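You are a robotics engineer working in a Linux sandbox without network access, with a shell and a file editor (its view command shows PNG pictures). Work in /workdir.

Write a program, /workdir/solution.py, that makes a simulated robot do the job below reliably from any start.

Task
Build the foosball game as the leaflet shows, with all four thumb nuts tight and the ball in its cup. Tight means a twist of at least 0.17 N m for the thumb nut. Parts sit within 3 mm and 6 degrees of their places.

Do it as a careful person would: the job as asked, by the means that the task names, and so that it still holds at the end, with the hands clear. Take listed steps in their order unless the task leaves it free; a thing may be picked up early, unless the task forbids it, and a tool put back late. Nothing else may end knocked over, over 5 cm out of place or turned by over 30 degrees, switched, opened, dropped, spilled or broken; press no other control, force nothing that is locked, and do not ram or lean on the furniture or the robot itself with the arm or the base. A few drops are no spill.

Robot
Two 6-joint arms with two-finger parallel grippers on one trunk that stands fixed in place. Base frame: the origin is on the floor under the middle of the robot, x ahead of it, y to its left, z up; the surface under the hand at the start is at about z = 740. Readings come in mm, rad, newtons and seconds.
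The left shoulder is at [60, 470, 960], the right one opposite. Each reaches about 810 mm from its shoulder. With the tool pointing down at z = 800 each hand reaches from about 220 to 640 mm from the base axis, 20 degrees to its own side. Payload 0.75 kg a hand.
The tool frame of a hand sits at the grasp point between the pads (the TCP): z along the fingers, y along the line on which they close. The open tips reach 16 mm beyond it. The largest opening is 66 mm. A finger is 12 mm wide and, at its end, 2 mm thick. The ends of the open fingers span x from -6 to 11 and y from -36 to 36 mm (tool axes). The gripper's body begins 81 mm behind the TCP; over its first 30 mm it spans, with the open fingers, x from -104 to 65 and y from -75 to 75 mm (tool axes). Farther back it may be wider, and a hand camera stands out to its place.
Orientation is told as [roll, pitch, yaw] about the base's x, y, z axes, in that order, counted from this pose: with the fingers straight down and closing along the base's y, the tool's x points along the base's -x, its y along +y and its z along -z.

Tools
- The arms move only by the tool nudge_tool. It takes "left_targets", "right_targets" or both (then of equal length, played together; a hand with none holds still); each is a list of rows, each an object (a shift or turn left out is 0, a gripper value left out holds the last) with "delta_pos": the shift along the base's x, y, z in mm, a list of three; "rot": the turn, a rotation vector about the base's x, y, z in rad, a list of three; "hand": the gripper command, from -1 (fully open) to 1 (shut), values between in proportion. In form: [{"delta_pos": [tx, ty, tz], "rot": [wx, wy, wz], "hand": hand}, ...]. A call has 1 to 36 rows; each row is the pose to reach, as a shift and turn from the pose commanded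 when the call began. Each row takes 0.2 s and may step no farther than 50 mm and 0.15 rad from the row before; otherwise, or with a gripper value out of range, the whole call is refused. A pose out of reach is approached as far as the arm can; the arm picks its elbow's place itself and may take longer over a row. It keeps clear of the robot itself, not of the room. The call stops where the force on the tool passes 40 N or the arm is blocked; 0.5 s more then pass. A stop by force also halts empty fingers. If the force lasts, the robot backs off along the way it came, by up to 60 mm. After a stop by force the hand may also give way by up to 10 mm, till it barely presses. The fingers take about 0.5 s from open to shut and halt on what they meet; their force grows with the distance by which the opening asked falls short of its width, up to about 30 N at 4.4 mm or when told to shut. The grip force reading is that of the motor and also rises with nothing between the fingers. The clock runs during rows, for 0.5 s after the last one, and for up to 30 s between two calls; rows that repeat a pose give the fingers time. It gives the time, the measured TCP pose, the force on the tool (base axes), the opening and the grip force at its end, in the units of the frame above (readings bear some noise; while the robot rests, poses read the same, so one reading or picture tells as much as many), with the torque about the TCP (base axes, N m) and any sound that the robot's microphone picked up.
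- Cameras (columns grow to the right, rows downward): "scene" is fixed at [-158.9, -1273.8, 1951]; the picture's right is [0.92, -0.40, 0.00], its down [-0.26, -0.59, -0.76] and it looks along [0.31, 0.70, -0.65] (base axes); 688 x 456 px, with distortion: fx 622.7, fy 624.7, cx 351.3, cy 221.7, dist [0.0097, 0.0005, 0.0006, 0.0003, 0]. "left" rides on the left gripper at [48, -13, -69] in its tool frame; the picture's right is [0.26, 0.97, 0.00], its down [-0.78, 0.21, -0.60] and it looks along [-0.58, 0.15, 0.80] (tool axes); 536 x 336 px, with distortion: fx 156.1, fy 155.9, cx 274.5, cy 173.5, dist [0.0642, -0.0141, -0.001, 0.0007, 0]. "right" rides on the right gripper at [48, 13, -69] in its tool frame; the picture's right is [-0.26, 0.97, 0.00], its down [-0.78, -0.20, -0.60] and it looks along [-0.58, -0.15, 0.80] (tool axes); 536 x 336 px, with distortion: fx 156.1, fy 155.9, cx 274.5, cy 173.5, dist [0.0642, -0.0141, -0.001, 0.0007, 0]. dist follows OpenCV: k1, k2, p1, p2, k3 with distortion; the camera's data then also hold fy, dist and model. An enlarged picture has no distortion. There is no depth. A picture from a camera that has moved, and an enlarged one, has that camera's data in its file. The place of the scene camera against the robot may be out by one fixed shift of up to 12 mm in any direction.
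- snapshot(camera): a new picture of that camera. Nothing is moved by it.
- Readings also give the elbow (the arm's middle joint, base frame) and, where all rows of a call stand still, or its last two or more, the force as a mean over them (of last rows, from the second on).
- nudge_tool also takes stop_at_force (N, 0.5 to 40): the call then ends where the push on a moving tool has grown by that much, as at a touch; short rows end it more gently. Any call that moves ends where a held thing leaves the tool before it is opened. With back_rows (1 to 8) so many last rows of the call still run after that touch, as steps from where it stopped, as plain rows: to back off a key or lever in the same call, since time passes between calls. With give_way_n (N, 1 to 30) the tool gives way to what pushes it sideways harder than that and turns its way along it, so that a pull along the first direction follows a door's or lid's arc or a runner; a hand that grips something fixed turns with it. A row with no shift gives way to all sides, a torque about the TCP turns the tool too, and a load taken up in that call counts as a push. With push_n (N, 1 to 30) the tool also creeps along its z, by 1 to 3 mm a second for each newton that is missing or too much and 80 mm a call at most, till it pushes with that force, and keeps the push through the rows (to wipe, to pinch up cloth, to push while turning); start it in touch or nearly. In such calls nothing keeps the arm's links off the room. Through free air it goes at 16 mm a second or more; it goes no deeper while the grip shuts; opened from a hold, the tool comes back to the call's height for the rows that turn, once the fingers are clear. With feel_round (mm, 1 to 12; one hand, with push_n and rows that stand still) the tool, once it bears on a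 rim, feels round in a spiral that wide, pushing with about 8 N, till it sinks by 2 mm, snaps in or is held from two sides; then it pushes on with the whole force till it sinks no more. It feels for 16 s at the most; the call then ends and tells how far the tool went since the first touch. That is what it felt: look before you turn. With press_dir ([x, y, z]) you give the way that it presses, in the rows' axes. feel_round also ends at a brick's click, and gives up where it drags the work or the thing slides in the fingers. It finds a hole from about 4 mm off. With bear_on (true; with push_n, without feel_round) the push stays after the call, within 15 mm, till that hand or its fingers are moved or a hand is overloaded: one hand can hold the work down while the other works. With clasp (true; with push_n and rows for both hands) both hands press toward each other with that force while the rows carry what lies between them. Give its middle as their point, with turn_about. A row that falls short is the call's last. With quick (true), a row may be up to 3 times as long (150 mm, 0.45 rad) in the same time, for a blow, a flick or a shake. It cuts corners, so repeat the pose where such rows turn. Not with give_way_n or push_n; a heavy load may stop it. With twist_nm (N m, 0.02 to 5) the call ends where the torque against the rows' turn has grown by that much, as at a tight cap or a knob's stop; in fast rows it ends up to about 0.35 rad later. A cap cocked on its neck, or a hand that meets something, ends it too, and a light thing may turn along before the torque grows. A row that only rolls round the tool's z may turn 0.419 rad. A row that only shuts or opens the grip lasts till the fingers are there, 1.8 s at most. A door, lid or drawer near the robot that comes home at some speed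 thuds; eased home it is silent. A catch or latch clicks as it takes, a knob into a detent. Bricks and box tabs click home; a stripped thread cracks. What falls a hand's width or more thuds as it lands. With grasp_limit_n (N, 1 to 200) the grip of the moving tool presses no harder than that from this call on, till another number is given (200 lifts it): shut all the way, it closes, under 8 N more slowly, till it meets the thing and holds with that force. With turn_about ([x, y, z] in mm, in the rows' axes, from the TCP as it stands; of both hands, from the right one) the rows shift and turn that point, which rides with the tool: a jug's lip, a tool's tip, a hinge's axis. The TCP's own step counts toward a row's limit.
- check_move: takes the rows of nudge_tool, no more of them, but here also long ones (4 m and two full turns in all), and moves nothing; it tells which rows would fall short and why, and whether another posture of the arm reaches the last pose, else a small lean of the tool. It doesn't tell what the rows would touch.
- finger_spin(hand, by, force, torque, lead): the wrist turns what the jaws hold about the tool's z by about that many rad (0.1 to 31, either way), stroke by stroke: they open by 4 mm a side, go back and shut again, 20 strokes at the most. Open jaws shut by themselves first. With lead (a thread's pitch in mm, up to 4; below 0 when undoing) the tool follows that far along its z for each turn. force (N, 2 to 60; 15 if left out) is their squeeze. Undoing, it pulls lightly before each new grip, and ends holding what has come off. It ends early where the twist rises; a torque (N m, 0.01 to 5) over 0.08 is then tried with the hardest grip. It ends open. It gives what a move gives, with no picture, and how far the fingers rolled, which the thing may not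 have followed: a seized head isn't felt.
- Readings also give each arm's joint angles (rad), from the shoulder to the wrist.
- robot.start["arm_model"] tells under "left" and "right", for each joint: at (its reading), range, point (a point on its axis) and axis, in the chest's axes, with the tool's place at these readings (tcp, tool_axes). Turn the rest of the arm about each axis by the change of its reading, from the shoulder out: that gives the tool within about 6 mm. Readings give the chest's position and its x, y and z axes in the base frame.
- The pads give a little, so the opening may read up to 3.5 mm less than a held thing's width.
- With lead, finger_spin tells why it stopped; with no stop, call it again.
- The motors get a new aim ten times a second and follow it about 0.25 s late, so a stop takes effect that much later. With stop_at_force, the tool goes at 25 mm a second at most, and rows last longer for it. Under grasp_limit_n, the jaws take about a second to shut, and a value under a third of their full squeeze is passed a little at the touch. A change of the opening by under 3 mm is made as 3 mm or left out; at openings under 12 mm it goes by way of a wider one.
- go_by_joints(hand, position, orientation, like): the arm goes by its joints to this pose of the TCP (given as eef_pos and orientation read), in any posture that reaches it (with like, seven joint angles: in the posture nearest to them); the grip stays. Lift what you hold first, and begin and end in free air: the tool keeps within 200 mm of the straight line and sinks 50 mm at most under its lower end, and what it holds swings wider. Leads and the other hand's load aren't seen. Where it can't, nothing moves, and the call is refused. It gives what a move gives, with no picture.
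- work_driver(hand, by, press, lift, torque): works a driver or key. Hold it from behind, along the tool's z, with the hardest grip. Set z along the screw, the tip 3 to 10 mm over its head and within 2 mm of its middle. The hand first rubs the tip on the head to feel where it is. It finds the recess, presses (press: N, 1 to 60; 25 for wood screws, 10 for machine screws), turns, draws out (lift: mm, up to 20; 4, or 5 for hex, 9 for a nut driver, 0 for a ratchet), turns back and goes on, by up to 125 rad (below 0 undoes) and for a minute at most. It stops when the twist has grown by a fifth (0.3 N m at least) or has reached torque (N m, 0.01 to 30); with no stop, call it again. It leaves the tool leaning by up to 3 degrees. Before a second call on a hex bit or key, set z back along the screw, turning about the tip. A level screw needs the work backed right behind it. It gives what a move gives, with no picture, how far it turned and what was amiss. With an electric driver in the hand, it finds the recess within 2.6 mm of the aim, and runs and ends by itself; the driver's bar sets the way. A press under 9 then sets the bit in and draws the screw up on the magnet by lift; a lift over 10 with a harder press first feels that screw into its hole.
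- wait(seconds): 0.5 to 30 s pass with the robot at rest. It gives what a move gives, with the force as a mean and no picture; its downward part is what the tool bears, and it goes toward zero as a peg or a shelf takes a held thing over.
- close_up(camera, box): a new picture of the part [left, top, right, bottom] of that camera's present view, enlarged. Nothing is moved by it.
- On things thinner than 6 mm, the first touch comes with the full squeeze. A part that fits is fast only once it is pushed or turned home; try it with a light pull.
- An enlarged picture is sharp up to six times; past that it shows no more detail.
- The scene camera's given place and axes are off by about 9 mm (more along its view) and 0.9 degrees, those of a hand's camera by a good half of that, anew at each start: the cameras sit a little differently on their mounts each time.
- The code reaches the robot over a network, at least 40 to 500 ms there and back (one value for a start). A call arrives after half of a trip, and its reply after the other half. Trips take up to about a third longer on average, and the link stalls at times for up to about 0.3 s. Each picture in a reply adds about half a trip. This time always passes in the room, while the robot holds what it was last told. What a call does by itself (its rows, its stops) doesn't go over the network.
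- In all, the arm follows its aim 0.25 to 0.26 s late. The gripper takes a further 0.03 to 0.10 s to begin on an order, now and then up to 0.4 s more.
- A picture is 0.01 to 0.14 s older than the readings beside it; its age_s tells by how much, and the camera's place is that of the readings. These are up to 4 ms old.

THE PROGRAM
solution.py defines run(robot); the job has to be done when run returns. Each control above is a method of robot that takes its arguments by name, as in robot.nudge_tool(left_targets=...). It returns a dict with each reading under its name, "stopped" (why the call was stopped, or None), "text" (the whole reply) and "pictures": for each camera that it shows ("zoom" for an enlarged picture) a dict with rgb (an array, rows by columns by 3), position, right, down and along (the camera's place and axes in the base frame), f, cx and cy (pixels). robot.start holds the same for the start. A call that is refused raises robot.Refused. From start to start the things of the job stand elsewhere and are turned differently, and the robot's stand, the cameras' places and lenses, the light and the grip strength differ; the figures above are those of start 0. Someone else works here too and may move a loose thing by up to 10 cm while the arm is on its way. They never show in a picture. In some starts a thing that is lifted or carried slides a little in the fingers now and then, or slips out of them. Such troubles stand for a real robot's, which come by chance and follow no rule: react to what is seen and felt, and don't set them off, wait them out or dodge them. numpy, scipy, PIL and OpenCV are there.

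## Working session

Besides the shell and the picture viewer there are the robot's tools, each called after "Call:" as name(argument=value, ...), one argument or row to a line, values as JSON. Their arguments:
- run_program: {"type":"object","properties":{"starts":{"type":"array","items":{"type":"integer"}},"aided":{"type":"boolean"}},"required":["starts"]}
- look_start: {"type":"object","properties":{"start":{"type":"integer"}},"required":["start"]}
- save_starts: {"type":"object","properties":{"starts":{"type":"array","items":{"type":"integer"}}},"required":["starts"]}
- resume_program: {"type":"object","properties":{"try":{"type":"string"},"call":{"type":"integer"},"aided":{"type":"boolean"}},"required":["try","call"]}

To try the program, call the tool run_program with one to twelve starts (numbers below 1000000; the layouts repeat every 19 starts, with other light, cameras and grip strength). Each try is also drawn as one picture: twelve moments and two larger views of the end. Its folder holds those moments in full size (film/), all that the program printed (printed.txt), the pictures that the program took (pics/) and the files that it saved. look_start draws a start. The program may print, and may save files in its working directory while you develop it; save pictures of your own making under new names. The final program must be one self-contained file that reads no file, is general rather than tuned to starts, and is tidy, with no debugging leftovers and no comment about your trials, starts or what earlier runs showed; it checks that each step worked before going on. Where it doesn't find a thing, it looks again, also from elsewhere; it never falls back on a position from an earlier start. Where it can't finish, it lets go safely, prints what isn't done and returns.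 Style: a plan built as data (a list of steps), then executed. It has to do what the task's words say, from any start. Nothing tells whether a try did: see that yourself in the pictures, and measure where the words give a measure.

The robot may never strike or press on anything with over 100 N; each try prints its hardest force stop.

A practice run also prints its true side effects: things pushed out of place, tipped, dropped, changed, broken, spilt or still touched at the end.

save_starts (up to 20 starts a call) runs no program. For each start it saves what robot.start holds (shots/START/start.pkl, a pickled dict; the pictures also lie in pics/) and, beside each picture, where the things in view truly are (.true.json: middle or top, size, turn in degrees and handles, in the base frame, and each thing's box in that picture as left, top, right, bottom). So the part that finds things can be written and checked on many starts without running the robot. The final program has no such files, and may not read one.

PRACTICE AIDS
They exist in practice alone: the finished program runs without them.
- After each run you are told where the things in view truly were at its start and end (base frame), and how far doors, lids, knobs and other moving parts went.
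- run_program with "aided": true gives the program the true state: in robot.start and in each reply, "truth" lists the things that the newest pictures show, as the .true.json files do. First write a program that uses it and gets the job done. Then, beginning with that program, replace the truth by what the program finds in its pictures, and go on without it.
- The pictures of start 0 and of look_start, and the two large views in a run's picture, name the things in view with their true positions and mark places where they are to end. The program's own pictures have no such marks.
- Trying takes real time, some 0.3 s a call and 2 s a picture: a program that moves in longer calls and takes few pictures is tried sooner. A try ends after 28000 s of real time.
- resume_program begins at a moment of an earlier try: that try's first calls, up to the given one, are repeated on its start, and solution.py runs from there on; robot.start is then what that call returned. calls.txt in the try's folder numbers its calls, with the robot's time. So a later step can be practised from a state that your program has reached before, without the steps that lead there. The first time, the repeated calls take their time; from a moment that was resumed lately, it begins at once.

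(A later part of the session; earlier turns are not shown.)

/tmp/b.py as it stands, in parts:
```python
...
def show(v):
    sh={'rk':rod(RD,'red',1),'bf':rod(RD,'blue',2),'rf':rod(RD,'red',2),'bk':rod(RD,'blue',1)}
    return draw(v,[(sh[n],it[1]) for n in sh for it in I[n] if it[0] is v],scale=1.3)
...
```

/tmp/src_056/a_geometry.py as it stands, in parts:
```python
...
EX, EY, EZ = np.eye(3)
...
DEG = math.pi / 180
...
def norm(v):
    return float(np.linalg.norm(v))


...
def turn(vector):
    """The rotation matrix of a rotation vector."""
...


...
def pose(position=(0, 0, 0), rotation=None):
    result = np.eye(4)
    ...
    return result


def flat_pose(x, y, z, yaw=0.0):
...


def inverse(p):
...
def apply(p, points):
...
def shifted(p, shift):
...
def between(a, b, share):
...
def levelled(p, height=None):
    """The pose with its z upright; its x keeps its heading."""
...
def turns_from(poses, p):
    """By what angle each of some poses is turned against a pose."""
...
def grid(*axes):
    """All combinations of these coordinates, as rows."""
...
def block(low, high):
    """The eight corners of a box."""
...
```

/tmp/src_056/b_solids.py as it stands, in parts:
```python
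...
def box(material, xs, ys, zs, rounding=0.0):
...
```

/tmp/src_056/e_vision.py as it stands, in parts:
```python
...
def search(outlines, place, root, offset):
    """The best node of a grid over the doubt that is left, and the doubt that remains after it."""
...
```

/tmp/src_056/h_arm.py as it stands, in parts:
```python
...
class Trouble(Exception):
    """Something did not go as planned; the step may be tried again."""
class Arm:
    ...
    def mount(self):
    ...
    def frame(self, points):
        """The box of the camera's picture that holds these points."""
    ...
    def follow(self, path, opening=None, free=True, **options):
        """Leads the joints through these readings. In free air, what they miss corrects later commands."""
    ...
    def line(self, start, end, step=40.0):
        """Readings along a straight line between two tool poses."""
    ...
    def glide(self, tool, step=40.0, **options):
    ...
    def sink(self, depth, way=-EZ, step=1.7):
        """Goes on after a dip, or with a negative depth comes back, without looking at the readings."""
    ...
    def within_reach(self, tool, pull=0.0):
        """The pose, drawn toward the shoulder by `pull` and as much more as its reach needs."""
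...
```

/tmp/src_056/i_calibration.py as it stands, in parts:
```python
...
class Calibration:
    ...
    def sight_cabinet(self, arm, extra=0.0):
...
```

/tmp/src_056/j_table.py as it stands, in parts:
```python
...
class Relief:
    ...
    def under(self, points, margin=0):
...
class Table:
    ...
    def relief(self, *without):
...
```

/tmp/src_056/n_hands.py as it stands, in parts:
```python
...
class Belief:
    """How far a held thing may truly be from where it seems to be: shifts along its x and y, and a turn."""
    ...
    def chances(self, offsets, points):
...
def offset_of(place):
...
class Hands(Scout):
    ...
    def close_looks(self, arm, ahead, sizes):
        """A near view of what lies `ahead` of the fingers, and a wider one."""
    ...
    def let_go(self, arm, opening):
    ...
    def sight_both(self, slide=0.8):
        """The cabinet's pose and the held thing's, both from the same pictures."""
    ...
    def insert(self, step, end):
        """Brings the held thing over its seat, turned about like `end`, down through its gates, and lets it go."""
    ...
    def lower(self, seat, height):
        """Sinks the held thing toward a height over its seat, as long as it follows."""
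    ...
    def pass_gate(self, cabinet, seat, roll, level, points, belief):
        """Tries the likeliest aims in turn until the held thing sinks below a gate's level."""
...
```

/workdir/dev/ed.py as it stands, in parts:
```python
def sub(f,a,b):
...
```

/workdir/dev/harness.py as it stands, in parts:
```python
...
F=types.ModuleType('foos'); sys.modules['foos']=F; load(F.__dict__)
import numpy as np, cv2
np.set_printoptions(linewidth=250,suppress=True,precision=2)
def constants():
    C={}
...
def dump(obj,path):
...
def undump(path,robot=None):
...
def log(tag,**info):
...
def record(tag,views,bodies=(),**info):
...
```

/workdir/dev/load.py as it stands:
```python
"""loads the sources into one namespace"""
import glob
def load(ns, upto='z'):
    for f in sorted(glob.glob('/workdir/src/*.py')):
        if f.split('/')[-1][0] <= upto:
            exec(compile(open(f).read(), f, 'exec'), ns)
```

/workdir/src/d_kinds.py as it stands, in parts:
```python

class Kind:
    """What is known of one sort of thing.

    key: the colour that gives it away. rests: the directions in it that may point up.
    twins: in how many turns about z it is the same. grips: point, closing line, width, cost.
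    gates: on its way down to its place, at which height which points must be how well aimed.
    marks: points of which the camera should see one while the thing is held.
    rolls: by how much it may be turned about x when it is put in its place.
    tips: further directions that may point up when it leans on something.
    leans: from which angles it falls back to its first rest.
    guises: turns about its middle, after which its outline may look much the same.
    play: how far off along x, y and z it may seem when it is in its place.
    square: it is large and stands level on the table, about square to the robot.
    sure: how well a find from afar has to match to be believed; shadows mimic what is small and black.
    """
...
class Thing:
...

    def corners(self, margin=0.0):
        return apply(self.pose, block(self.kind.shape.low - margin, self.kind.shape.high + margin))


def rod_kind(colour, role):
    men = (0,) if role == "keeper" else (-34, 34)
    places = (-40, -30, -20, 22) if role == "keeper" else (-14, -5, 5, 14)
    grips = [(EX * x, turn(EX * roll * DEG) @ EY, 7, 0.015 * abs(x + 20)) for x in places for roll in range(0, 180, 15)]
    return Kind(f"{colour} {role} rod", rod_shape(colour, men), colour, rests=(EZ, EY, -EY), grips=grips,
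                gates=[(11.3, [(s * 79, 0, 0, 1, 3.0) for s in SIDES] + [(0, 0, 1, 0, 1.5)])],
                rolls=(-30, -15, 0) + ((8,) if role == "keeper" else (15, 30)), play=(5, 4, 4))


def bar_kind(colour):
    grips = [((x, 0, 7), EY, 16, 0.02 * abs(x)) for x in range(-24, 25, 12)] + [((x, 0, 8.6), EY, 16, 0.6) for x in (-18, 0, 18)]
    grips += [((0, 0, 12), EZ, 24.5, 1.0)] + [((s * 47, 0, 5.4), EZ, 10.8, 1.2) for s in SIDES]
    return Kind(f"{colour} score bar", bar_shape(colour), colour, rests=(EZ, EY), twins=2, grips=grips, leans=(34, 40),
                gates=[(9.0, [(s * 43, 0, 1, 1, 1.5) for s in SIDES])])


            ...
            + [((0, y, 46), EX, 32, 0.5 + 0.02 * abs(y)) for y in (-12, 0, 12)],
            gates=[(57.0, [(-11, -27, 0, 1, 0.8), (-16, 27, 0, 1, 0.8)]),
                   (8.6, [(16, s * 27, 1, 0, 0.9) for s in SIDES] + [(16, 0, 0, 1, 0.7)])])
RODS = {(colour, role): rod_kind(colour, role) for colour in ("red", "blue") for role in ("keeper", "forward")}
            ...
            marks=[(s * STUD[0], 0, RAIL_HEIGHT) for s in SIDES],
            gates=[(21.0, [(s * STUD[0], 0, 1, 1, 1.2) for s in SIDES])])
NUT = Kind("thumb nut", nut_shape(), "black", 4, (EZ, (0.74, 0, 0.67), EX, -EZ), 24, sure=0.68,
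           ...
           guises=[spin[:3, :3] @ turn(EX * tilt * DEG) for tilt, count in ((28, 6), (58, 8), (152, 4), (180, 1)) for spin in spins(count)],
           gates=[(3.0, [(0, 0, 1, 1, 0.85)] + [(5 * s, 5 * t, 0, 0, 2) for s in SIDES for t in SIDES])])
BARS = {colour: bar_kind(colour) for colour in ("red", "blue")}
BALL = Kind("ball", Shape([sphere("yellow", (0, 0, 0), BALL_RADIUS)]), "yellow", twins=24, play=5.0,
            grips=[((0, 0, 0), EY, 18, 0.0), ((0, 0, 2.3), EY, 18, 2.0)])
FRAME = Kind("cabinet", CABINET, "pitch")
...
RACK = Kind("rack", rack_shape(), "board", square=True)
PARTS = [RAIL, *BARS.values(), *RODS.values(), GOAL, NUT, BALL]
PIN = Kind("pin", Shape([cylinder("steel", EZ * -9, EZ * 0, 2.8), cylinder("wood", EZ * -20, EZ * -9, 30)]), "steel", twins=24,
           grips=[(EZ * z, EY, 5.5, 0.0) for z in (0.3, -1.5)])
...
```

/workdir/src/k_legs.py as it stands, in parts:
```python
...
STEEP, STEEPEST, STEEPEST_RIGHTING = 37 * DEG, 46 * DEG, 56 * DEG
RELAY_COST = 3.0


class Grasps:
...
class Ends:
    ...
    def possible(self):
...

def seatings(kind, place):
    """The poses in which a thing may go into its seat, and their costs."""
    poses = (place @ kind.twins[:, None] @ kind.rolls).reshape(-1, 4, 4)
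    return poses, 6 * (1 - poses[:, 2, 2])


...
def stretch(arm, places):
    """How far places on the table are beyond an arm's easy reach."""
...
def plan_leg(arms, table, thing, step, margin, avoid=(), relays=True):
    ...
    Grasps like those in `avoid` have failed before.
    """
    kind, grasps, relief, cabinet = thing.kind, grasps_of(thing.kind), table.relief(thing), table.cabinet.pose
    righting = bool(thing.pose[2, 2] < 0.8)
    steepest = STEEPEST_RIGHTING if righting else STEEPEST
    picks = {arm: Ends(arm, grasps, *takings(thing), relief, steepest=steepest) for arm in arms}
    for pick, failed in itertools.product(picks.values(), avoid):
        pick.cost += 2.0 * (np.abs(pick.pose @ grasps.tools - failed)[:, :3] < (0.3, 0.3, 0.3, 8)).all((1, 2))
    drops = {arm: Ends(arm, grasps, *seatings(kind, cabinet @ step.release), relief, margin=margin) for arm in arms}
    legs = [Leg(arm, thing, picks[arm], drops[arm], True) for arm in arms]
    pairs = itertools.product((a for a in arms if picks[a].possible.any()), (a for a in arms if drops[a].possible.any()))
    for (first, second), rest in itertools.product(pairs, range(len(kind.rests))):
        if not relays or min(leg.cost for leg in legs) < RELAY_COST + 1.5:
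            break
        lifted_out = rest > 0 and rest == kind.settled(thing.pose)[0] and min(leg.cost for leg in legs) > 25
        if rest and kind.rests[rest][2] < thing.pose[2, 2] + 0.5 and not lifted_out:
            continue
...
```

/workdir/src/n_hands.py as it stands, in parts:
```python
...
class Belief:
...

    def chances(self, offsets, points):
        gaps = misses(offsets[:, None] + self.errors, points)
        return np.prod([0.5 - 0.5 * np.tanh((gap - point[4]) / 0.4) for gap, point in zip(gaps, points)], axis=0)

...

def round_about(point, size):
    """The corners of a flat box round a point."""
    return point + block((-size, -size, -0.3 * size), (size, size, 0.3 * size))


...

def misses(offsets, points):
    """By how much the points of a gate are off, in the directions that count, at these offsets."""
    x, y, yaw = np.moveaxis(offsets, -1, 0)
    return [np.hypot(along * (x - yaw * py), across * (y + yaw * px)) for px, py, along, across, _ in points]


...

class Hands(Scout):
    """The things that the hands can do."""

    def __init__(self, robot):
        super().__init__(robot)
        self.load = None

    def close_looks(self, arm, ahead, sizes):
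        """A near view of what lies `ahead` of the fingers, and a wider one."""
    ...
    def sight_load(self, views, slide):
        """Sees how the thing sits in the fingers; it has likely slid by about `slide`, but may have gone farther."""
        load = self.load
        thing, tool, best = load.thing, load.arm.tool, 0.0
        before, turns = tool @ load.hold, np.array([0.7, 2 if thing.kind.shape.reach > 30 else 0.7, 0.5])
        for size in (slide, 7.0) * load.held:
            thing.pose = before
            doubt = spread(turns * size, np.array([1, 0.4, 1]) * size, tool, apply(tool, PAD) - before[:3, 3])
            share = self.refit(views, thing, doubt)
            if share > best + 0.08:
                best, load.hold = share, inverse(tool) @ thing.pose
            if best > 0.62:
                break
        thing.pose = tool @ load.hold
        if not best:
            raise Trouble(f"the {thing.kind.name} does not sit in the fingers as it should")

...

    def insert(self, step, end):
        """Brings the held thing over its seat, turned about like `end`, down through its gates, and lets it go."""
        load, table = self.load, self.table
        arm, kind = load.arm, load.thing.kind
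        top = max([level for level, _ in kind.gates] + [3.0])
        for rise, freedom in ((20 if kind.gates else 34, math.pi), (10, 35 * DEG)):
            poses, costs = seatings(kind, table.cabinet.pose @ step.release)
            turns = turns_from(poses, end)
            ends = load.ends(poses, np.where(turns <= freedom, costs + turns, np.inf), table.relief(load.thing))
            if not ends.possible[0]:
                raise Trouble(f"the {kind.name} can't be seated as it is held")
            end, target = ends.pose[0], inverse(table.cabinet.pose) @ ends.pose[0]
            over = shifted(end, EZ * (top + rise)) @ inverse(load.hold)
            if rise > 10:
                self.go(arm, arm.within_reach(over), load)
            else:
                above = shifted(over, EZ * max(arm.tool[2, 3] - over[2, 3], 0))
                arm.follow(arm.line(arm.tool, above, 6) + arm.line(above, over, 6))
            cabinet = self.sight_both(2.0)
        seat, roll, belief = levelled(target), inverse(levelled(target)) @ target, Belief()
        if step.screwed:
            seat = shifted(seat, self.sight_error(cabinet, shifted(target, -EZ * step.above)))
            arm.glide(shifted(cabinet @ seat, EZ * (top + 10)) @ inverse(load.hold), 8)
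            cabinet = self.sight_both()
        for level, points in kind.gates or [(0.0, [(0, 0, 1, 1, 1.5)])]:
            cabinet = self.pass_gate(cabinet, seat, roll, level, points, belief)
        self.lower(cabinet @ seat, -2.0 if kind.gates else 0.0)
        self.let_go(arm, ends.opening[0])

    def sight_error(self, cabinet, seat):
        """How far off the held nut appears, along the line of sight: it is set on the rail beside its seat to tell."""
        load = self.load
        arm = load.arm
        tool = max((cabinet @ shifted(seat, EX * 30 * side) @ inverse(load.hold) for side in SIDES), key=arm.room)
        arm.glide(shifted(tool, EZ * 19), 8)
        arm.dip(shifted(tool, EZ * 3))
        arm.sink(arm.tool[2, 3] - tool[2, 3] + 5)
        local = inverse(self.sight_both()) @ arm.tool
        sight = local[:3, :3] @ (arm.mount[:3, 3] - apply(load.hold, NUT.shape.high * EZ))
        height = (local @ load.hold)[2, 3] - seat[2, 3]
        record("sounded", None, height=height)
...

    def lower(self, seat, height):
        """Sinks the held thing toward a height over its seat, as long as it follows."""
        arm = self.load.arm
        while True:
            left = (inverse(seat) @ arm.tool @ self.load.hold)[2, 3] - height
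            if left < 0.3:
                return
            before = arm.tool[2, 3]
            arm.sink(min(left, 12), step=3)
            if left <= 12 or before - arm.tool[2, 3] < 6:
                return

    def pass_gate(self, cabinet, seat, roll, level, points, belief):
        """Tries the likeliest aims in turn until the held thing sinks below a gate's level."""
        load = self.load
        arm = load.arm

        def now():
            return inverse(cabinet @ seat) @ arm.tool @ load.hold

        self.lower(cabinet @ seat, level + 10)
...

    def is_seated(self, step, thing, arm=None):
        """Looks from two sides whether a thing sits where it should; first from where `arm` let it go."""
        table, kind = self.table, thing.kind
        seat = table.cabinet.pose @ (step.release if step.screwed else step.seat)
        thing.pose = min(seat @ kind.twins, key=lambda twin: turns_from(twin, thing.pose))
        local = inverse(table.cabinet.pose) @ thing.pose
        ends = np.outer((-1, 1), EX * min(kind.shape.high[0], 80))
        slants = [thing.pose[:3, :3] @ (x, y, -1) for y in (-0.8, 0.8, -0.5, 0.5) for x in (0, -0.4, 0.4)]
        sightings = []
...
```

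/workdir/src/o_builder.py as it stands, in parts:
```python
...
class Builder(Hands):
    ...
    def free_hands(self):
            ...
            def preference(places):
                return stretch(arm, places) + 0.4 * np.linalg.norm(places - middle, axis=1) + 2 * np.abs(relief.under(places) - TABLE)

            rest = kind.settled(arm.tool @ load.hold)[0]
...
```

```bash
cd /workdir; cat > /tmp/snd.py <<'E'
import sys; sys.argv=['x']; exec(open('/workdir/dev/show.py').read().split("if __name__")[0])
import numpy as np,re,glob
out=[]
for d in sorted(glob.glob('/workdir/runs/04[89]_start*')+glob.glob('/workdir/runs/056_start*')):
    L=open(d+'/log.txt').read().split('\n')
    def dist(i):
        r=undump(d+'/rec/i/%d.pkl'%i); v=r['views'][0]; return np.linalg.norm((F.inverse(v['pose'])@r['bodies'][0][1])[:3,3])
    fits={};order=[];cur=None
    for l in L:
        m=re.match(r'c(\d+) \S+ #(\d+) thumb nut share=(\S+)',l)
        if m:
            c,i,s=int(m.group(1)),int(m.group(2)),float(m.group(3))
            if c not in fits: fits[c]=(i,s); order.append(c)
            elif s>fits[c][1]+0.08: fits[c]=(i,s)
        if ' sounded ' in l:
            cur=dict(z=float(l.split('=')[1]),k=len(order)-1,pecks=[],run=d[-11:]); out.append(cur)
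            cur['before']=dist(fits[order[-2]][0]); cur['snd']=dist(fits[order[-1]][0])
        if cur and ' dip ' in l and 'after' not in cur: cur['after']=dist(fits[order[-1]][0])
        if cur and ' seen ' in l: cur['pecks'].append((float(re.search(r'height=(\S+)',l).group(1)),dist(fits[order[-1]][0])))
        if ' seated ' in l or ' trouble ' in l: cur=None
out=[o for o in out if o['pecks']]
import pickle; pickle.dump(out,open('/tmp/snd.pkl','wb'))
E
python3 /tmp/snd.py; python3 - <<'E'
import pickle,numpy as np
out=pickle.load(open('/tmp/snd.pkl','rb'))
for k in ('before','after'): 
    d=np.array([o['snd']-o[k] for o in out]); print(k,d.mean().round(2),d.std().round(2),np.sort(d).round(1)[[0,1,2,3,4,-5,-4,-3,-2,-1]])
C=0.87
def est(o,mode):
    h=np.array([p[0] for p in o['pecks']]); dd=np.array([p[1] for p in o['pecks']]); z=np.clip(o['z'],-2.5,2.5); raw=h+z
    if mode=='now': return h
    if mode=='air': return raw-(o['z']+C*(o['snd']-o['after']))
    if mode=='rigid': return raw-o['z']+C*(dd-o['snd'])
    if mode=='none': return raw
for mode in ('now','air','rigid','none'):
    top=[];inn=[]
    for o in out:
        e=est(o,mode)
        if len(e)>1: top.append(np.median(e[:-1]))
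        if o['pecks'][-1][0]<-1.95: inn.append(e[-1])
    print(mode,'top',np.mean(top).round(2),np.std(top).round(2),np.sort(top)[:4].round(1),'in',np.mean(inn).round(2),np.std(inn).round(2),np.sort(inn)[-6:].round(1))
for o in out:
    if -1.95<o['pecks'][-1][0]<-1: print(o['run'],[est(o,m)[-1].round(1) for m in ('now','air','rigid','none')])
E
```

```text
before -0.65 0.43 [-1.8 -1.8 -1.6 -1.5 -1.5  0.   0.2  0.3  0.4  0.4]
after -0.43 0.37 [-1.5 -1.5 -1.3 -1.2 -1.2  0.2  0.3  0.3  0.3  0.8]
now top -0.52 0.76 [-2.8 -1.4 -1.4 -1.3] in -3.23 0.47 [-2.4 -2.3 -2.2 -2.1 -2.  -2. ]
air top -0.08 0.81 [-2.2 -1.2 -0.9 -0.8] in -2.89 0.54 [-1.9 -1.9 -1.8 -1.7 -1.2 -1.1]
rigid top -0.26 0.83 [-1.8 -1.5 -1.3 -0.9] in -3.06 0.61 [-2.1 -1.9 -1.9 -1.5 -1.3 -1.1]
none top 0.06 0.67 [-1.1 -1.1 -1.1 -1.1] in -2.75 0.64 [-1.4 -1.4 -1.4 -1.3 -1.1 -0.7]
048_start21 [np.float64(-1.8), np.float64(-1.1), np.float64(-1.8), np.float64(-1.6)]
049_start36 [np.float64(-1.6), np.float64(-1.4), np.float64(-1.3), np.float64(-1.5)]
049_start49 [np.float64(-1.9), np.float64(-1.0), np.float64(-0.5), np.float64(-1.0)]
056_start52 [np.float64(-1.9), np.float64(-1.5), np.float64(-1.7), np.float64(-0.7)]
056_start55 [np.float64(-1.9), np.float64(-0.6), np.float64(-0.5), np.float64(0.6)]
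056_start56 [np.float64(-1.9), np.float64(-1.5), np.float64(-1.7), np.float64(-1.4)]
```

```bash
cd /workdir; cat dev/ed.py; grep -n "gates\|rolls" src/*.py | grep -v "^src/d_kinds\|^src/n_hands"; cat src/l_station.py | head -80; ls runs/056_start53 runs/056_start53/film | head -40
```

```text
def sub(f,a,b):
    import glob
    p=glob.glob('/workdir/src/'+f+'*.py')[0]; s=open(p).read(); assert s.count(a)==1,(f,a[:60],s.count(a)); open(p,'w').write(s.replace(a,b))
def between(f,a,b,new):
    import glob
    p=glob.glob('/workdir/src/'+f+'*.py')[0]; s=open(p).read(); assert s.count(a)==1,(f,a,s.count(a)); i=s.index(a); j=s.index(b,i+1) if b else len(s); open(p,'w').write(s[:i]+new+s[j:])
src/k_legs.py:91:    middle, cants = pose(kind.grips[0][0] * EZ), (0, -9, 9, -16, 16) if len(kind.rolls) == 1 and len(kind.twins) < 3 else (0,)
src/k_legs.py:98:    poses = (place @ kind.twins[:, None] @ kind.rolls).reshape(-1, 4, 4)


# ---------------------------------------------------------------- where the cabinet should stand
#
# The arms don't reach every seat where the cabinet first stands, so a hand draws it by a stud or pin.
# A station is the cabinet's centre, as a complex number, and its yaw.

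TOW_STEP, TOW_REACH, TOW_RADIUS = 15.0, 655.0, 150.0
NUT_GRIP = 20.0


def flat(points):
    return points[..., 0] + 1j * points[..., 1]


def station_of(place):
    return np.array([flat(place[:3, 3])]), np.array([yaw_of(place)])


def towed(centres, yaws, pins, shifts):
    """The stations after pins are drawn by small shifts: the cabinet trails behind them on its feet."""
    levers = pins * np.exp(1j * yaws)
    turned = yaws + (levers.conjugate() * shifts).imag / (TOW_RADIUS ** 2 + np.abs(levers) ** 2)
    return centres + levers + shifts - pins * np.exp(1j * turned), turned


@functools.lru_cache(maxsize=None)
def ways_into(step):
    """The grasps, tool poses in the cabinet's frame and costs with which a step's thing can be seated."""
    frame = flat_pose(500, 0, TABLE)
    there = [(s.kind.shape, frame @ s.seat) for s in PLAN if s.stage <= step.stage and s is not step]
    grasps = grasps_of(step.kind)
    relief = Relief([(CABINET, frame)] + there)
    grasp, tools, costs = Ends(None, grasps, *seatings(step.kind, frame @ step.release), relief, steepest=STEEP).all
    good = np.isfinite(costs)
    return grasp[good], inverse(frame) @ tools[good], (costs + grasps.costs[grasp])[good]


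class Need:
    """What one piece of work costs at each station.

    It is done at a point; its options are (arm, wrists, costs), all in the cabinet's frame.
    `margin` is the reach to spare that it wants.
    """

    def __init__(self, point, options, margin=4.0):
        self.point, self.options, self.margin = flat(point), [], margin
        for arm, wrists, costs in options:
            order = np.argsort(costs)
            kept = order[np.unique(np.rint(wrists[order, :2] / 22), axis=0, return_index=True)[1]]
            kept = kept[costs[kept] < costs.min(initial=np.inf) + 7]
            self.options.append((arm.link, wrists[kept], costs[kept]))

    @classmethod
    def to_seat(cls, step, arms, table, relay_cost, margin):
        grasp, tools, costs = ways_into(step)
        kind, options = step.kind, []
        relay = np.full(len(grasps_of(kind).tools), relay_cost + (7 if kind.shape.slender else 2))
        scenes = [(*takings(thing), table.relief(thing)) for thing in table.loose if thing.kind is kind]
        for arm in arms:
            picks = np.min([relay] + [Ends(arm, grasps_of(kind), *scene).cost for scene in scenes], axis=0)
            options.append((arm, arm.link.wrist(tools) + EZ * 27, costs + picks[grasp]))
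        return cls(step.seat[:3, 3], options, margin)

    @classmethod
    def to_take(cls, thing, arms, table):
        """For a thing that is in the cabinet."""
        _, tools, costs = Ends(None, grasps_of(thing.kind), *takings(thing), table.relief(thing)).all
        local, good = inverse(table.cabinet.pose), np.isfinite(costs)
        return cls(apply(local, thing.middle), [(arm, arm.link.wrist(local @ tools[good]) + EZ * 27, 0.5 * costs[good]) for arm in arms])

    @classmethod
    def to_tighten(cls, step, arms):
        point = step.seat[:3, 3]
        return cls(point, [(arm, point[None] + EZ * (NUT_GRIP + arm.link.hand), np.zeros(1)) for arm in arms])

    def cost(self, centres, yaws):
        best = np.full(len(centres), np.inf)
        for link, wrists, costs in self.options:
            across = np.abs(centres[:, None] + np.exp(1j * yaws)[:, None] * flat(wrists) - flat(link.shoulder))
runs/056_start53:
calls.txt
ck1056.pkl
ck1103.pkl
ck1270.pkl
ck1403.pkl
ck165.pkl
ck1700.pkl
ck1844.pkl
ck1886.pkl
ck2095.pkl
ck2158.pkl
ck362.pkl
ck406.pkl
ck446.pkl
ck486.pkl
ck526.pkl
ck577.pkl
ck61.pkl
ck820.pkl
film
film.png
log.txt
pics
printed.txt
rec
solution.py

runs/056_start53/film:
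00_0s.png
01_86s.png
02_188s.png
03_380s.png
04_595s.png
05_1018s.png
06_1256s.png
07_1731s.png
08_2128s.png
09_2901s.png
10_3393s.png
```

```bash
cd /workdir; cat > /tmp/e1.py <<'E'
exec(open('/workdir/dev/ed.py').read())
# gates
sub('d_','''

class Kind:
    """What is known of one sort of thing.
''','''

class Gate:
    """A level on a thing's way down to its seat, at which some of its points must be well aimed.

    points: x, y, whether a miss along x and along y counts, and how large it may be.
    depths: how far below the level the thing has to be seen, stage by stage, to count as through.
    """

    def __init__(self, level, points, depths=(1.6,)):
        self.level, self.points, self.depths = level, points, depths

    def misses(self, offsets):
        """By how much its points are off, in the directions that count, at these offsets."""
        x, y, yaw = np.moveaxis(offsets, -1, 0)
        return [np.hypot(along * (x - yaw * py), across * (y + yaw * px)) for px, py, along, across, _ in self.points]

    def excesses(self, offsets):
        return [miss - point[4] for miss, point in zip(self.misses(offsets), self.points)]

    def depth(self, place):
        """How far the highest of its points is below its level."""
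        return self.level - apply(place, [(x, y, 0) for x, y, *_ in self.points])[:, 2].max()


class Kind:
    """What is known of one sort of thing.
''')
sub('d_','''    gates: on its way down to its place, at which height which points must be how well aimed.
''','''    gates: the narrow places on its way down to its seat.
''')
sub('d_','gates=[(11.3, [(s * 79, 0, 0, 1, 3.0) for s in SIDES] + [(0, 0, 1, 0, 1.5)])]','gates=[Gate(11.3, [(s * 79, 0, 0, 1, 3.0) for s in SIDES] + [(0, 0, 1, 0, 1.5)])]')
sub('d_','gates=[(9.0, [(s * 43, 0, 1, 1, 1.5) for s in SIDES])]','gates=[Gate(9.0, [(s * 43, 0, 1, 1, 1.5) for s in SIDES])]')
sub('d_','''            gates=[(57.0, [(-11, -27, 0, 1, 0.8), (-16, 27, 0, 1, 0.8)]),
                   (8.6, [(16, s * 27, 1, 0, 0.9) for s in SIDES] + [(16, 0, 0, 1, 0.7)])])''',
'''            gates=[Gate(57.0, [(-11, -27, 0, 1, 0.8), (-16, 27, 0, 1, 0.8)], (1.6, 5.5)),
                   Gate(8.6, [(s * 16, s * 27, 1, 0, 0.9) for s in SIDES] + [(16, 0, 0, 1, 0.7)], (1.6, 7.0))])''')
sub('d_','gates=[(21.0, [(s * STUD[0], 0, 1, 1, 1.2) for s in SIDES])]','gates=[Gate(21.0, [(s * STUD[0], 0, 1, 1, 1.2) for s in SIDES], (1.6, 4.5))]')
sub('d_','gates=[(3.0, [(0, 0, 1, 1, 0.85)] + [(5 * s, 5 * t, 0, 0, 2) for s in SIDES for t in SIDES])]','gates=[Gate(3.0, [(0, 0, 1, 1, 0.85)] + [(5 * s, 5 * t, 0, 0, 2) for s in SIDES for t in SIDES], (2.0,))]')
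sub('d_','''            grips=[((0, 0, 0), EY, 18, 0.0), ((0, 0, 2.3), EY, 18, 2.0)])''','''            grips=[((0, 0, 0), EY, 18, 0.0), ((0, 0, 2.3), EY, 18, 2.0)], gates=[Gate(0.0, [(0, 0, 1, 1, 2.2)], ())])''')
between('n_','    def chances(self, offsets, points):','def round_about','''    def chances(self, offsets, gate):
        return np.prod([0.5 - 0.5 * np.tanh(excess / 0.4) for excess in gate.excesses(offsets[:, None] + self.errors)], axis=0)

    def best(self, gate):
        offsets = np.vstack([np.zeros(3), -self.errors[:300]])
        return offsets[np.argmax(self.chances(offsets, gate) @ self.weights - 2 * np.abs(offsets) @ (1, 1, 100))]

    def rule_out(self, offsets, gate):
        self.weights *= np.prod(1 - 0.65 * self.chances(np.array(offsets), gate), axis=0)
        self.weights /= self.weights.mean()


''')
between('n_','def misses(offsets, points):','class Hands','')
between('n_','    def insert(self, step, end):','    def lower(self','''    def insert(self, step, end):
        """Brings the held thing over its seat, turned about like `end`, down through its gates, and lets it go."""
        load, table = self.load, self.table
        arm, kind = load.arm, load.thing.kind
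        top = max(kind.gates[0].level, 3.0)
        for rise, freedom in ((34 if kind is BALL else 20, math.pi), (10, 35 * DEG)):
            poses, costs = seatings(kind, table.cabinet.pose @ step.release, TUMBLES if kind is BALL else kind.rolls)
            turns = turns_from(poses, end)
            ends = load.ends(poses, np.where(turns <= freedom, costs + turns, np.inf), table.relief(load.thing))
            if not ends.possible[0]:
                raise Trouble(f"the {kind.name} can't be seated as it is held")
            end, target = ends.pose[0], inverse(table.cabinet.pose) @ ends.pose[0]
            over = shifted(end, EZ * (top + rise)) @ inverse(load.hold)
            if rise > 10:
                self.go(arm, arm.within_reach(over), load)
            else:
                above = shifted(over, EZ * max(arm.tool[2, 3] - over[2, 3], 0))
                arm.follow(arm.line(arm.tool, above, 6) + arm.line(above, over, 6))
            cabinet = self.sight_both(2.0)
        seat, roll, belief = levelled(target), inverse(levelled(target)) @ target, Belief()
        if step.screwed:
            standing = self.stand_nut(cabinet, shifted(target, -EZ * step.above))
            arm.glide(shifted(cabinet @ seat, EZ * (top + 10)) @ inverse(load.hold), 8)
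            cabinet = self.sight_both()
            sight = standing[:3, :3] @ (arm.mount[:3, 3] - apply(load.hold, NUT.shape.high * EZ))
            seat = shifted(seat, sight / sight[2] * np.clip((standing @ load.hold)[2, 3] - RAIL_TOP, -2.5, 2.5))
            record("sounded", None, height=(standing @ load.hold)[2, 3] - RAIL_TOP)
        for gate in kind.gates:
            cabinet = self.pass_gate(cabinet, seat, roll, gate, belief)
        self.lower(cabinet @ seat, 0.0 if kind is BALL else -2.0)
        self.let_go(arm, ends.opening[0])

    def stand_nut(self, cabinet, seat):
        """Stands the held nut on the rail beside its seat; gives the tool's pose then, in the cabinet's frame.

        Its true height is known there, and that tells how far off it appears along the line of sight.
        """
        arm = self.load.arm
        tool = max((cabinet @ shifted(seat, EX * 30 * side) @ inverse(self.load.hold) for side in SIDES), key=arm.room)
        arm.glide(shifted(tool, EZ * 19), 8)
        arm.dip(shifted(tool, EZ * 3))
        arm.sink(arm.tool[2, 3] - tool[2, 3] + 5)
        standing = inverse(self.sight_cabinet(arm, self.close_looks(arm, 16, (38, 160)))) @ arm.tool
        arm.glide(shifted(tool, EZ * 19), 8)
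        return standing

''')
between('n_','    def pass_gate(self','    def is_seated','''    def pass_gate(self, cabinet, seat, roll, gate, belief):
        """Tries the likeliest aims in turn until the held thing sinks through a gate."""
        load = self.load
        arm, nut, stops = load.arm, load.thing.kind is NUT, []

        def now():
            return inverse(cabinet @ seat) @ arm.tool @ load.hold

        self.lower(cabinet @ seat, gate.level + 10)
        for _ in range(28):
            aim = belief.best(gate)
            for _ in range(5):
                arm.dip(cabinet @ seat @ flat_pose(*aim[:2], gate.level + 2.5, aim[2]) @ roll @ inverse(load.hold))
                tried = offset_of(now())
                record("dip", None, aim=aim, tried=tried, height=now()[2, 3] - gate.level)
                chance, best = belief.chances(np.array([tried, aim]), gate) @ belief.weights
                if chance > 0.55 * best:
                    break
            if max(gate.excesses(tried - aim)) > 2.7:
                break
            bias = np.clip(np.median(stops) - 0.3, -0.5, 1.0) if nut and stops else 0.0
            for wanted in gate.depths:
                arm.sink(now()[2, 3] - gate.level + wanted + 2.9)
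                record("peck", None, height=now()[2, 3] - gate.level, offset=offset_of(now()))
                cabinet = self.sight_both()
                depth, seen = gate.depth(now()), offset_of(now())
                record("seen", None, height=-depth, offset=seen)
                if depth < wanted + bias or max(gate.misses(seen)) > (1.1 * depth if nut else 5):
                    break
            else:
                return cabinet
            stops.append(depth)
            belief.rule_out([(tried + seen) / 2, seen], gate)
        raise Trouble(f"the {load.thing.kind.name} would not go in")

''')
sub('n_','''        """Sees how the thing sits in the fingers; it has likely slid by about `slide`, but may have gone farther."""
        load = self.load
        thing, tool, best = load.thing, load.arm.tool, 0.0
''','''        """Sees how the thing sits in the fingers; it has likely slid by about `slide`, but may have gone farther.

        A held ball shows little of its outline and needs no fine aim, so only a good match counts for it.
        """
        load = self.load
        thing, tool, best = load.thing, load.arm.tool, 0.56 * (load.thing.kind is BALL and load.held)
''')
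sub('n_','''            if share > best + 0.08:
''','''            if share > best + 0.08 and thing.spans(apply(tool, PAD - 4 * EZ), 5):
''')
sub('d_','''    def corners(self, margin=0.0):
        return apply(self.pose, block(self.kind.shape.low - margin, self.kind.shape.high + margin))
''','''    def corners(self, margin=0.0):
        return apply(self.pose, block(self.kind.shape.low - margin, self.kind.shape.high + margin))

    def spans(self, point, margin):
        """Whether a point is within a margin of its box."""
        shape = self.kind.shape
        return (np.abs(apply(inverse(self.pose), point) - shape.middle) < (shape.high - shape.low) / 2 + margin).all()
''')
sub('k_','''def seatings(kind, place):
    """The poses in which a thing may go into its seat, and their costs."""
    poses = (place @ kind.twins[:, None] @ kind.rolls).reshape(-1, 4, 4)
''','''def seatings(kind, place, rolls):
    """The poses in which a thing may go into its seat, and their costs."""
    poses = (place @ kind.twins[:, None] @ rolls).reshape(-1, 4, 4)
''')
sub('k_','seatings(kind, cabinet @ step.release)','seatings(kind, cabinet @ step.release, kind.rolls)')
sub('l_','seatings(step.kind, frame @ step.release)','seatings(step.kind, frame @ step.release, step.kind.rolls)')
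sub('k_','RELAY_COST = 3.0\n','RELAY_COST = 3.0\nTUMBLES = np.array([pose(rotation=turn(axis * DEG)) for axis in grid((-10, 0, 10), range(-24, 25, 8), [0])])\n')
sub('o_','''                return stretch(arm, places) + 0.4 * np.linalg.norm(places - middle, axis=1) + 2 * np.abs(relief.under(places) - TABLE)
''','''                crowded = sum((relief.under(places, near) > TABLE + 30) | (relief.under(places, -near) < TABLE) for near in (40, 70))
                return (stretch(arm, places) + 0.4 * np.linalg.norm(places - middle, axis=1)
                        + 2 * np.abs(relief.under(places) - TABLE) + 50 * crowded)
''')
E
python3 /tmp/e1.py; grep -n "middle" src/b_solids.py | head -5; grep -n "def grid" -A4 src/a_geometry.py; grep -n "def levelled" -A8 src/a_geometry.py; python3 dev/build.py /tmp/s.py && python3 -c "
import sys; sys.path.insert(0,'/tmp'); import s; print(s.TUMBLES.shape)"; python3 -c "
from PIL import Image
import glob
f=sorted(glob.glob('/workdir/runs/056_start53/film/*'))[-3:]; print(f)"
```

```text
118:        self.middle, self.reach = (self.low + self.high) / 2, np.linalg.norm(self.corners, axis=1).max()
109:def grid(*axes):
110-    """All combinations of these coordinates, as rows."""
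111-    return np.stack(np.meshgrid(*axes, indexing="ij"), -1).reshape(-1, len(axes)).astype(float)
112-
113-
99:def levelled(p, height=None):
100-    """The pose with its z upright; its x keeps its heading."""
101-    return flat_pose(*p[:2, 3], p[2, 3] if height is None else height, math.atan2(p[1, 0], p[0, 0]))
102-
103-
104-def turns_from(poses, p):
105-    """By what angle each of some poses is turned against a pose."""
106-    return np.arccos(np.clip(((poses[..., :3, :3] * p[:3, :3]).sum((-1, -2)) - 1) / 2, -1, 1))
107-
unused const PARTS
3077 lines, longest 155
(21, 4, 4)
['/workdir/runs/056_start53/film/09_2901s.png', '/workdir/runs/056_start53/film/10_3393s.png', '/workdir/runs/056_start53/film/11_3960s.png']
```

View /workdir/runs/056_start53/film.png

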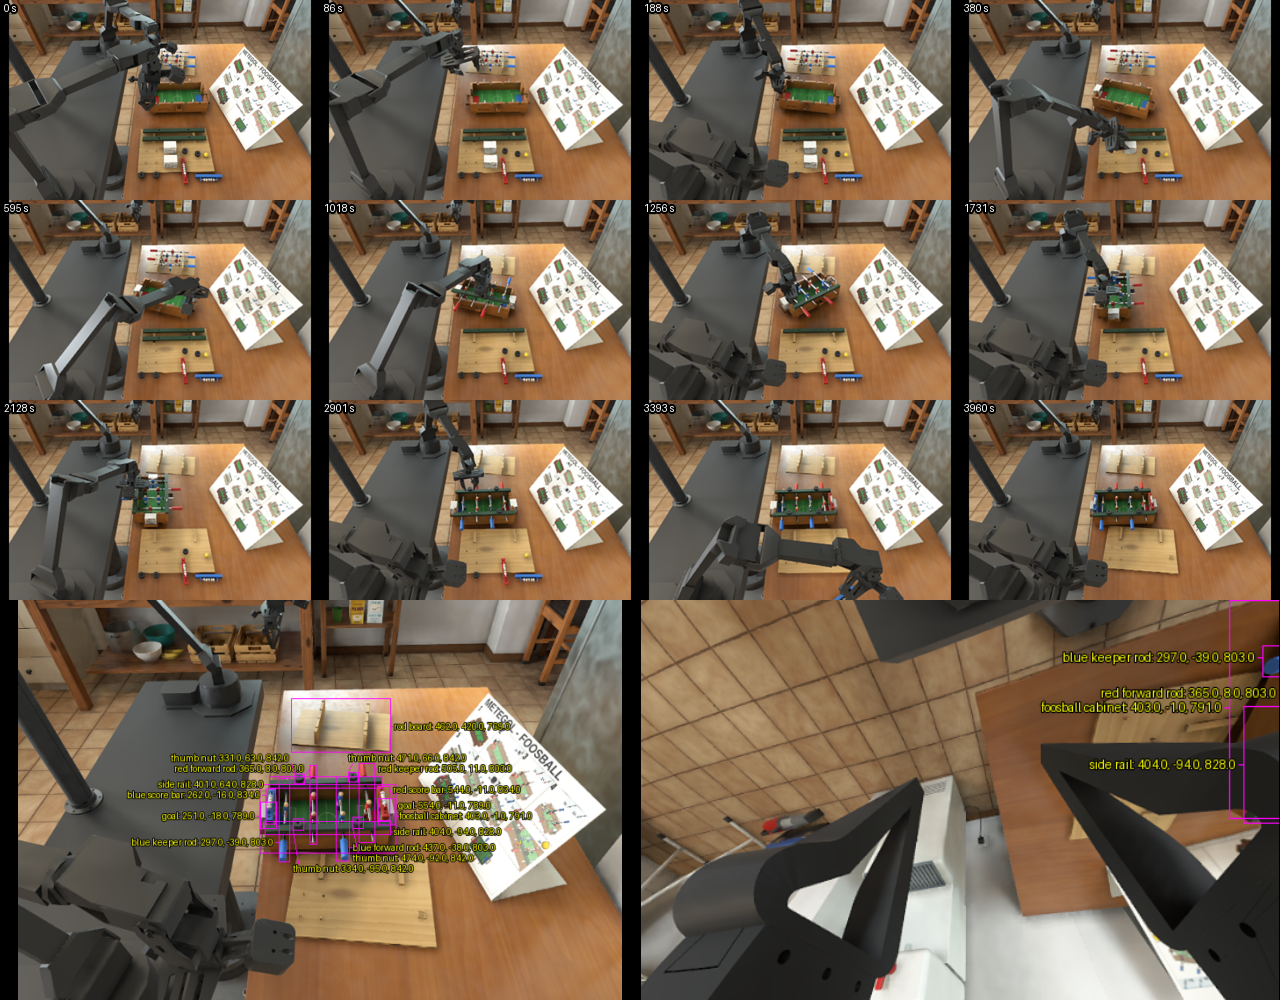

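```bash
cd /workdir; grep -n "ball" runs/056_start53/log.txt | tail -5 | cut -c1-170; grep "seated" runs/056_start53/log.txt | tail -1; cat dev/stub.py dev/build.py
```

```text
1733:c2140 t3734 #542 ball share=0.73 count=28.00 weakest=0.78 at=(326.1,-7.0,807.1|0 t2)
1734:c2143 t3740 #543 ball share=0.81 count=32.00 weakest=0.80 at=(397.7,84.2,854.4|91 t0)
1736:c2146 t3743 #545 ball share=0.75 count=30.00 weakest=0.77 at=(400.8,82.0,824.8|91 t0)
1742:c2158 t3759 #549 ball share=0.75 count=82.00 weakest=0.74 at=(397.8,83.1,808.2|91 t0)
1836:c2279 t3950 reviewed kind=ball share=0.000 count=0.000 shows=False
c2158 t3759 seated miss=[[-0.1, 1.7, 1.2], [-0.1, 1.7, 1.2]]
import sys; sys.path.insert(0,'/workdir/dev')
import harness as H, builtins
H.F.print=lambda t: builtins.print(t.replace('; the commanded pose is now the measured one','').replace('stopped in row','row')[:110])
def hook(tag,x):
    if tag=='trouble':
        hook.n=getattr(hook,'n',0)+1
        if hook.n>=12: raise H.Stop()
def run(robot): H.main(robot,hook=hook)
"""builds the self-contained solution from src"""
import glob,re,ast,sys
text=''.join(open(f).read() for f in sorted(glob.glob('/workdir/src/*.py')))
lines=[l for l in text.split('\n') if not l.strip().startswith('record(')]
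text='\n'.join(lines)
tree=ast.parse(text)
assert 'record(' not in text
# unused names
names={}
for n in ast.walk(tree):
    if isinstance(n,ast.Name) and isinstance(n.ctx,ast.Load): names[n.id]=1
    if isinstance(n,ast.Attribute) and isinstance(n.ctx,ast.Load): names[n.attr]=1
for n in ast.walk(tree):
    if isinstance(n,(ast.FunctionDef,ast.ClassDef)) and n.name not in names and not n.name.startswith('__') and n.name!='run': print('unused def',n.name)
    if isinstance(n,ast.Attribute) and isinstance(n.ctx,ast.Store) and n.attr not in names: print('unused attr',n.attr)
    if isinstance(n,(ast.Import,ast.ImportFrom)):
        for a in n.names:
            if (a.asname or a.name) not in names: print('unused import',a.name)
    if isinstance(n,ast.FunctionDef):
        loads={x.id for x in ast.walk(n) if isinstance(x,ast.Name) and isinstance(x.ctx,ast.Load)}
        st={x.id for x in ast.walk(n) if isinstance(x,ast.Name) and isinstance(x.ctx,ast.Store)}|{a.arg for a in n.args.args}
        for v in st-loads-{'_','self','cls'}: print('unused local',n.name,v)
for n in tree.body:
    if isinstance(n,ast.Assign):
        for x in ast.walk(n):
            if isinstance(x,ast.Name) and isinstance(x.ctx,ast.Store) and x.id not in names: print('unused const',x.id)
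print(len(lines),'lines, longest',max(map(len,lines)))
open(sys.argv[1] if len(sys.argv)>1 else '/workdir/solution.py','w').write(text)
```

```bash
cd /workdir; python3 - <<'E'
exec(open('/workdir/dev/ed.py').read())
sub('d_','PARTS = [RAIL, *BARS.values(), *RODS.values(), GOAL, NUT, BALL]\n','')
s=open('dev/harness.py').read().replace("import numpy as np, cv2\n","import numpy as np, cv2\nF.PARTS=[F.RAIL,*F.BARS.values(),*F.RODS.values(),F.GOAL,F.NUT,F.BALL]\n"); open('dev/harness.py','w').write(s)
E
grep -ln "PARTS" dev/*.py | tr '\n' ' '; python3 dev/build.py /tmp/s.py; rm -rf /tmp/src_057; cp -r src /tmp/src_057; cp dev/stub.py solution.py
df -h /workdir | tail -1
```

```text
dev/harness.py dev/t_find.py dev/t_plan.py dev/t_shade.py 3076 lines, longest 155
/dev/vda        252G   15G   67G  19% /
```

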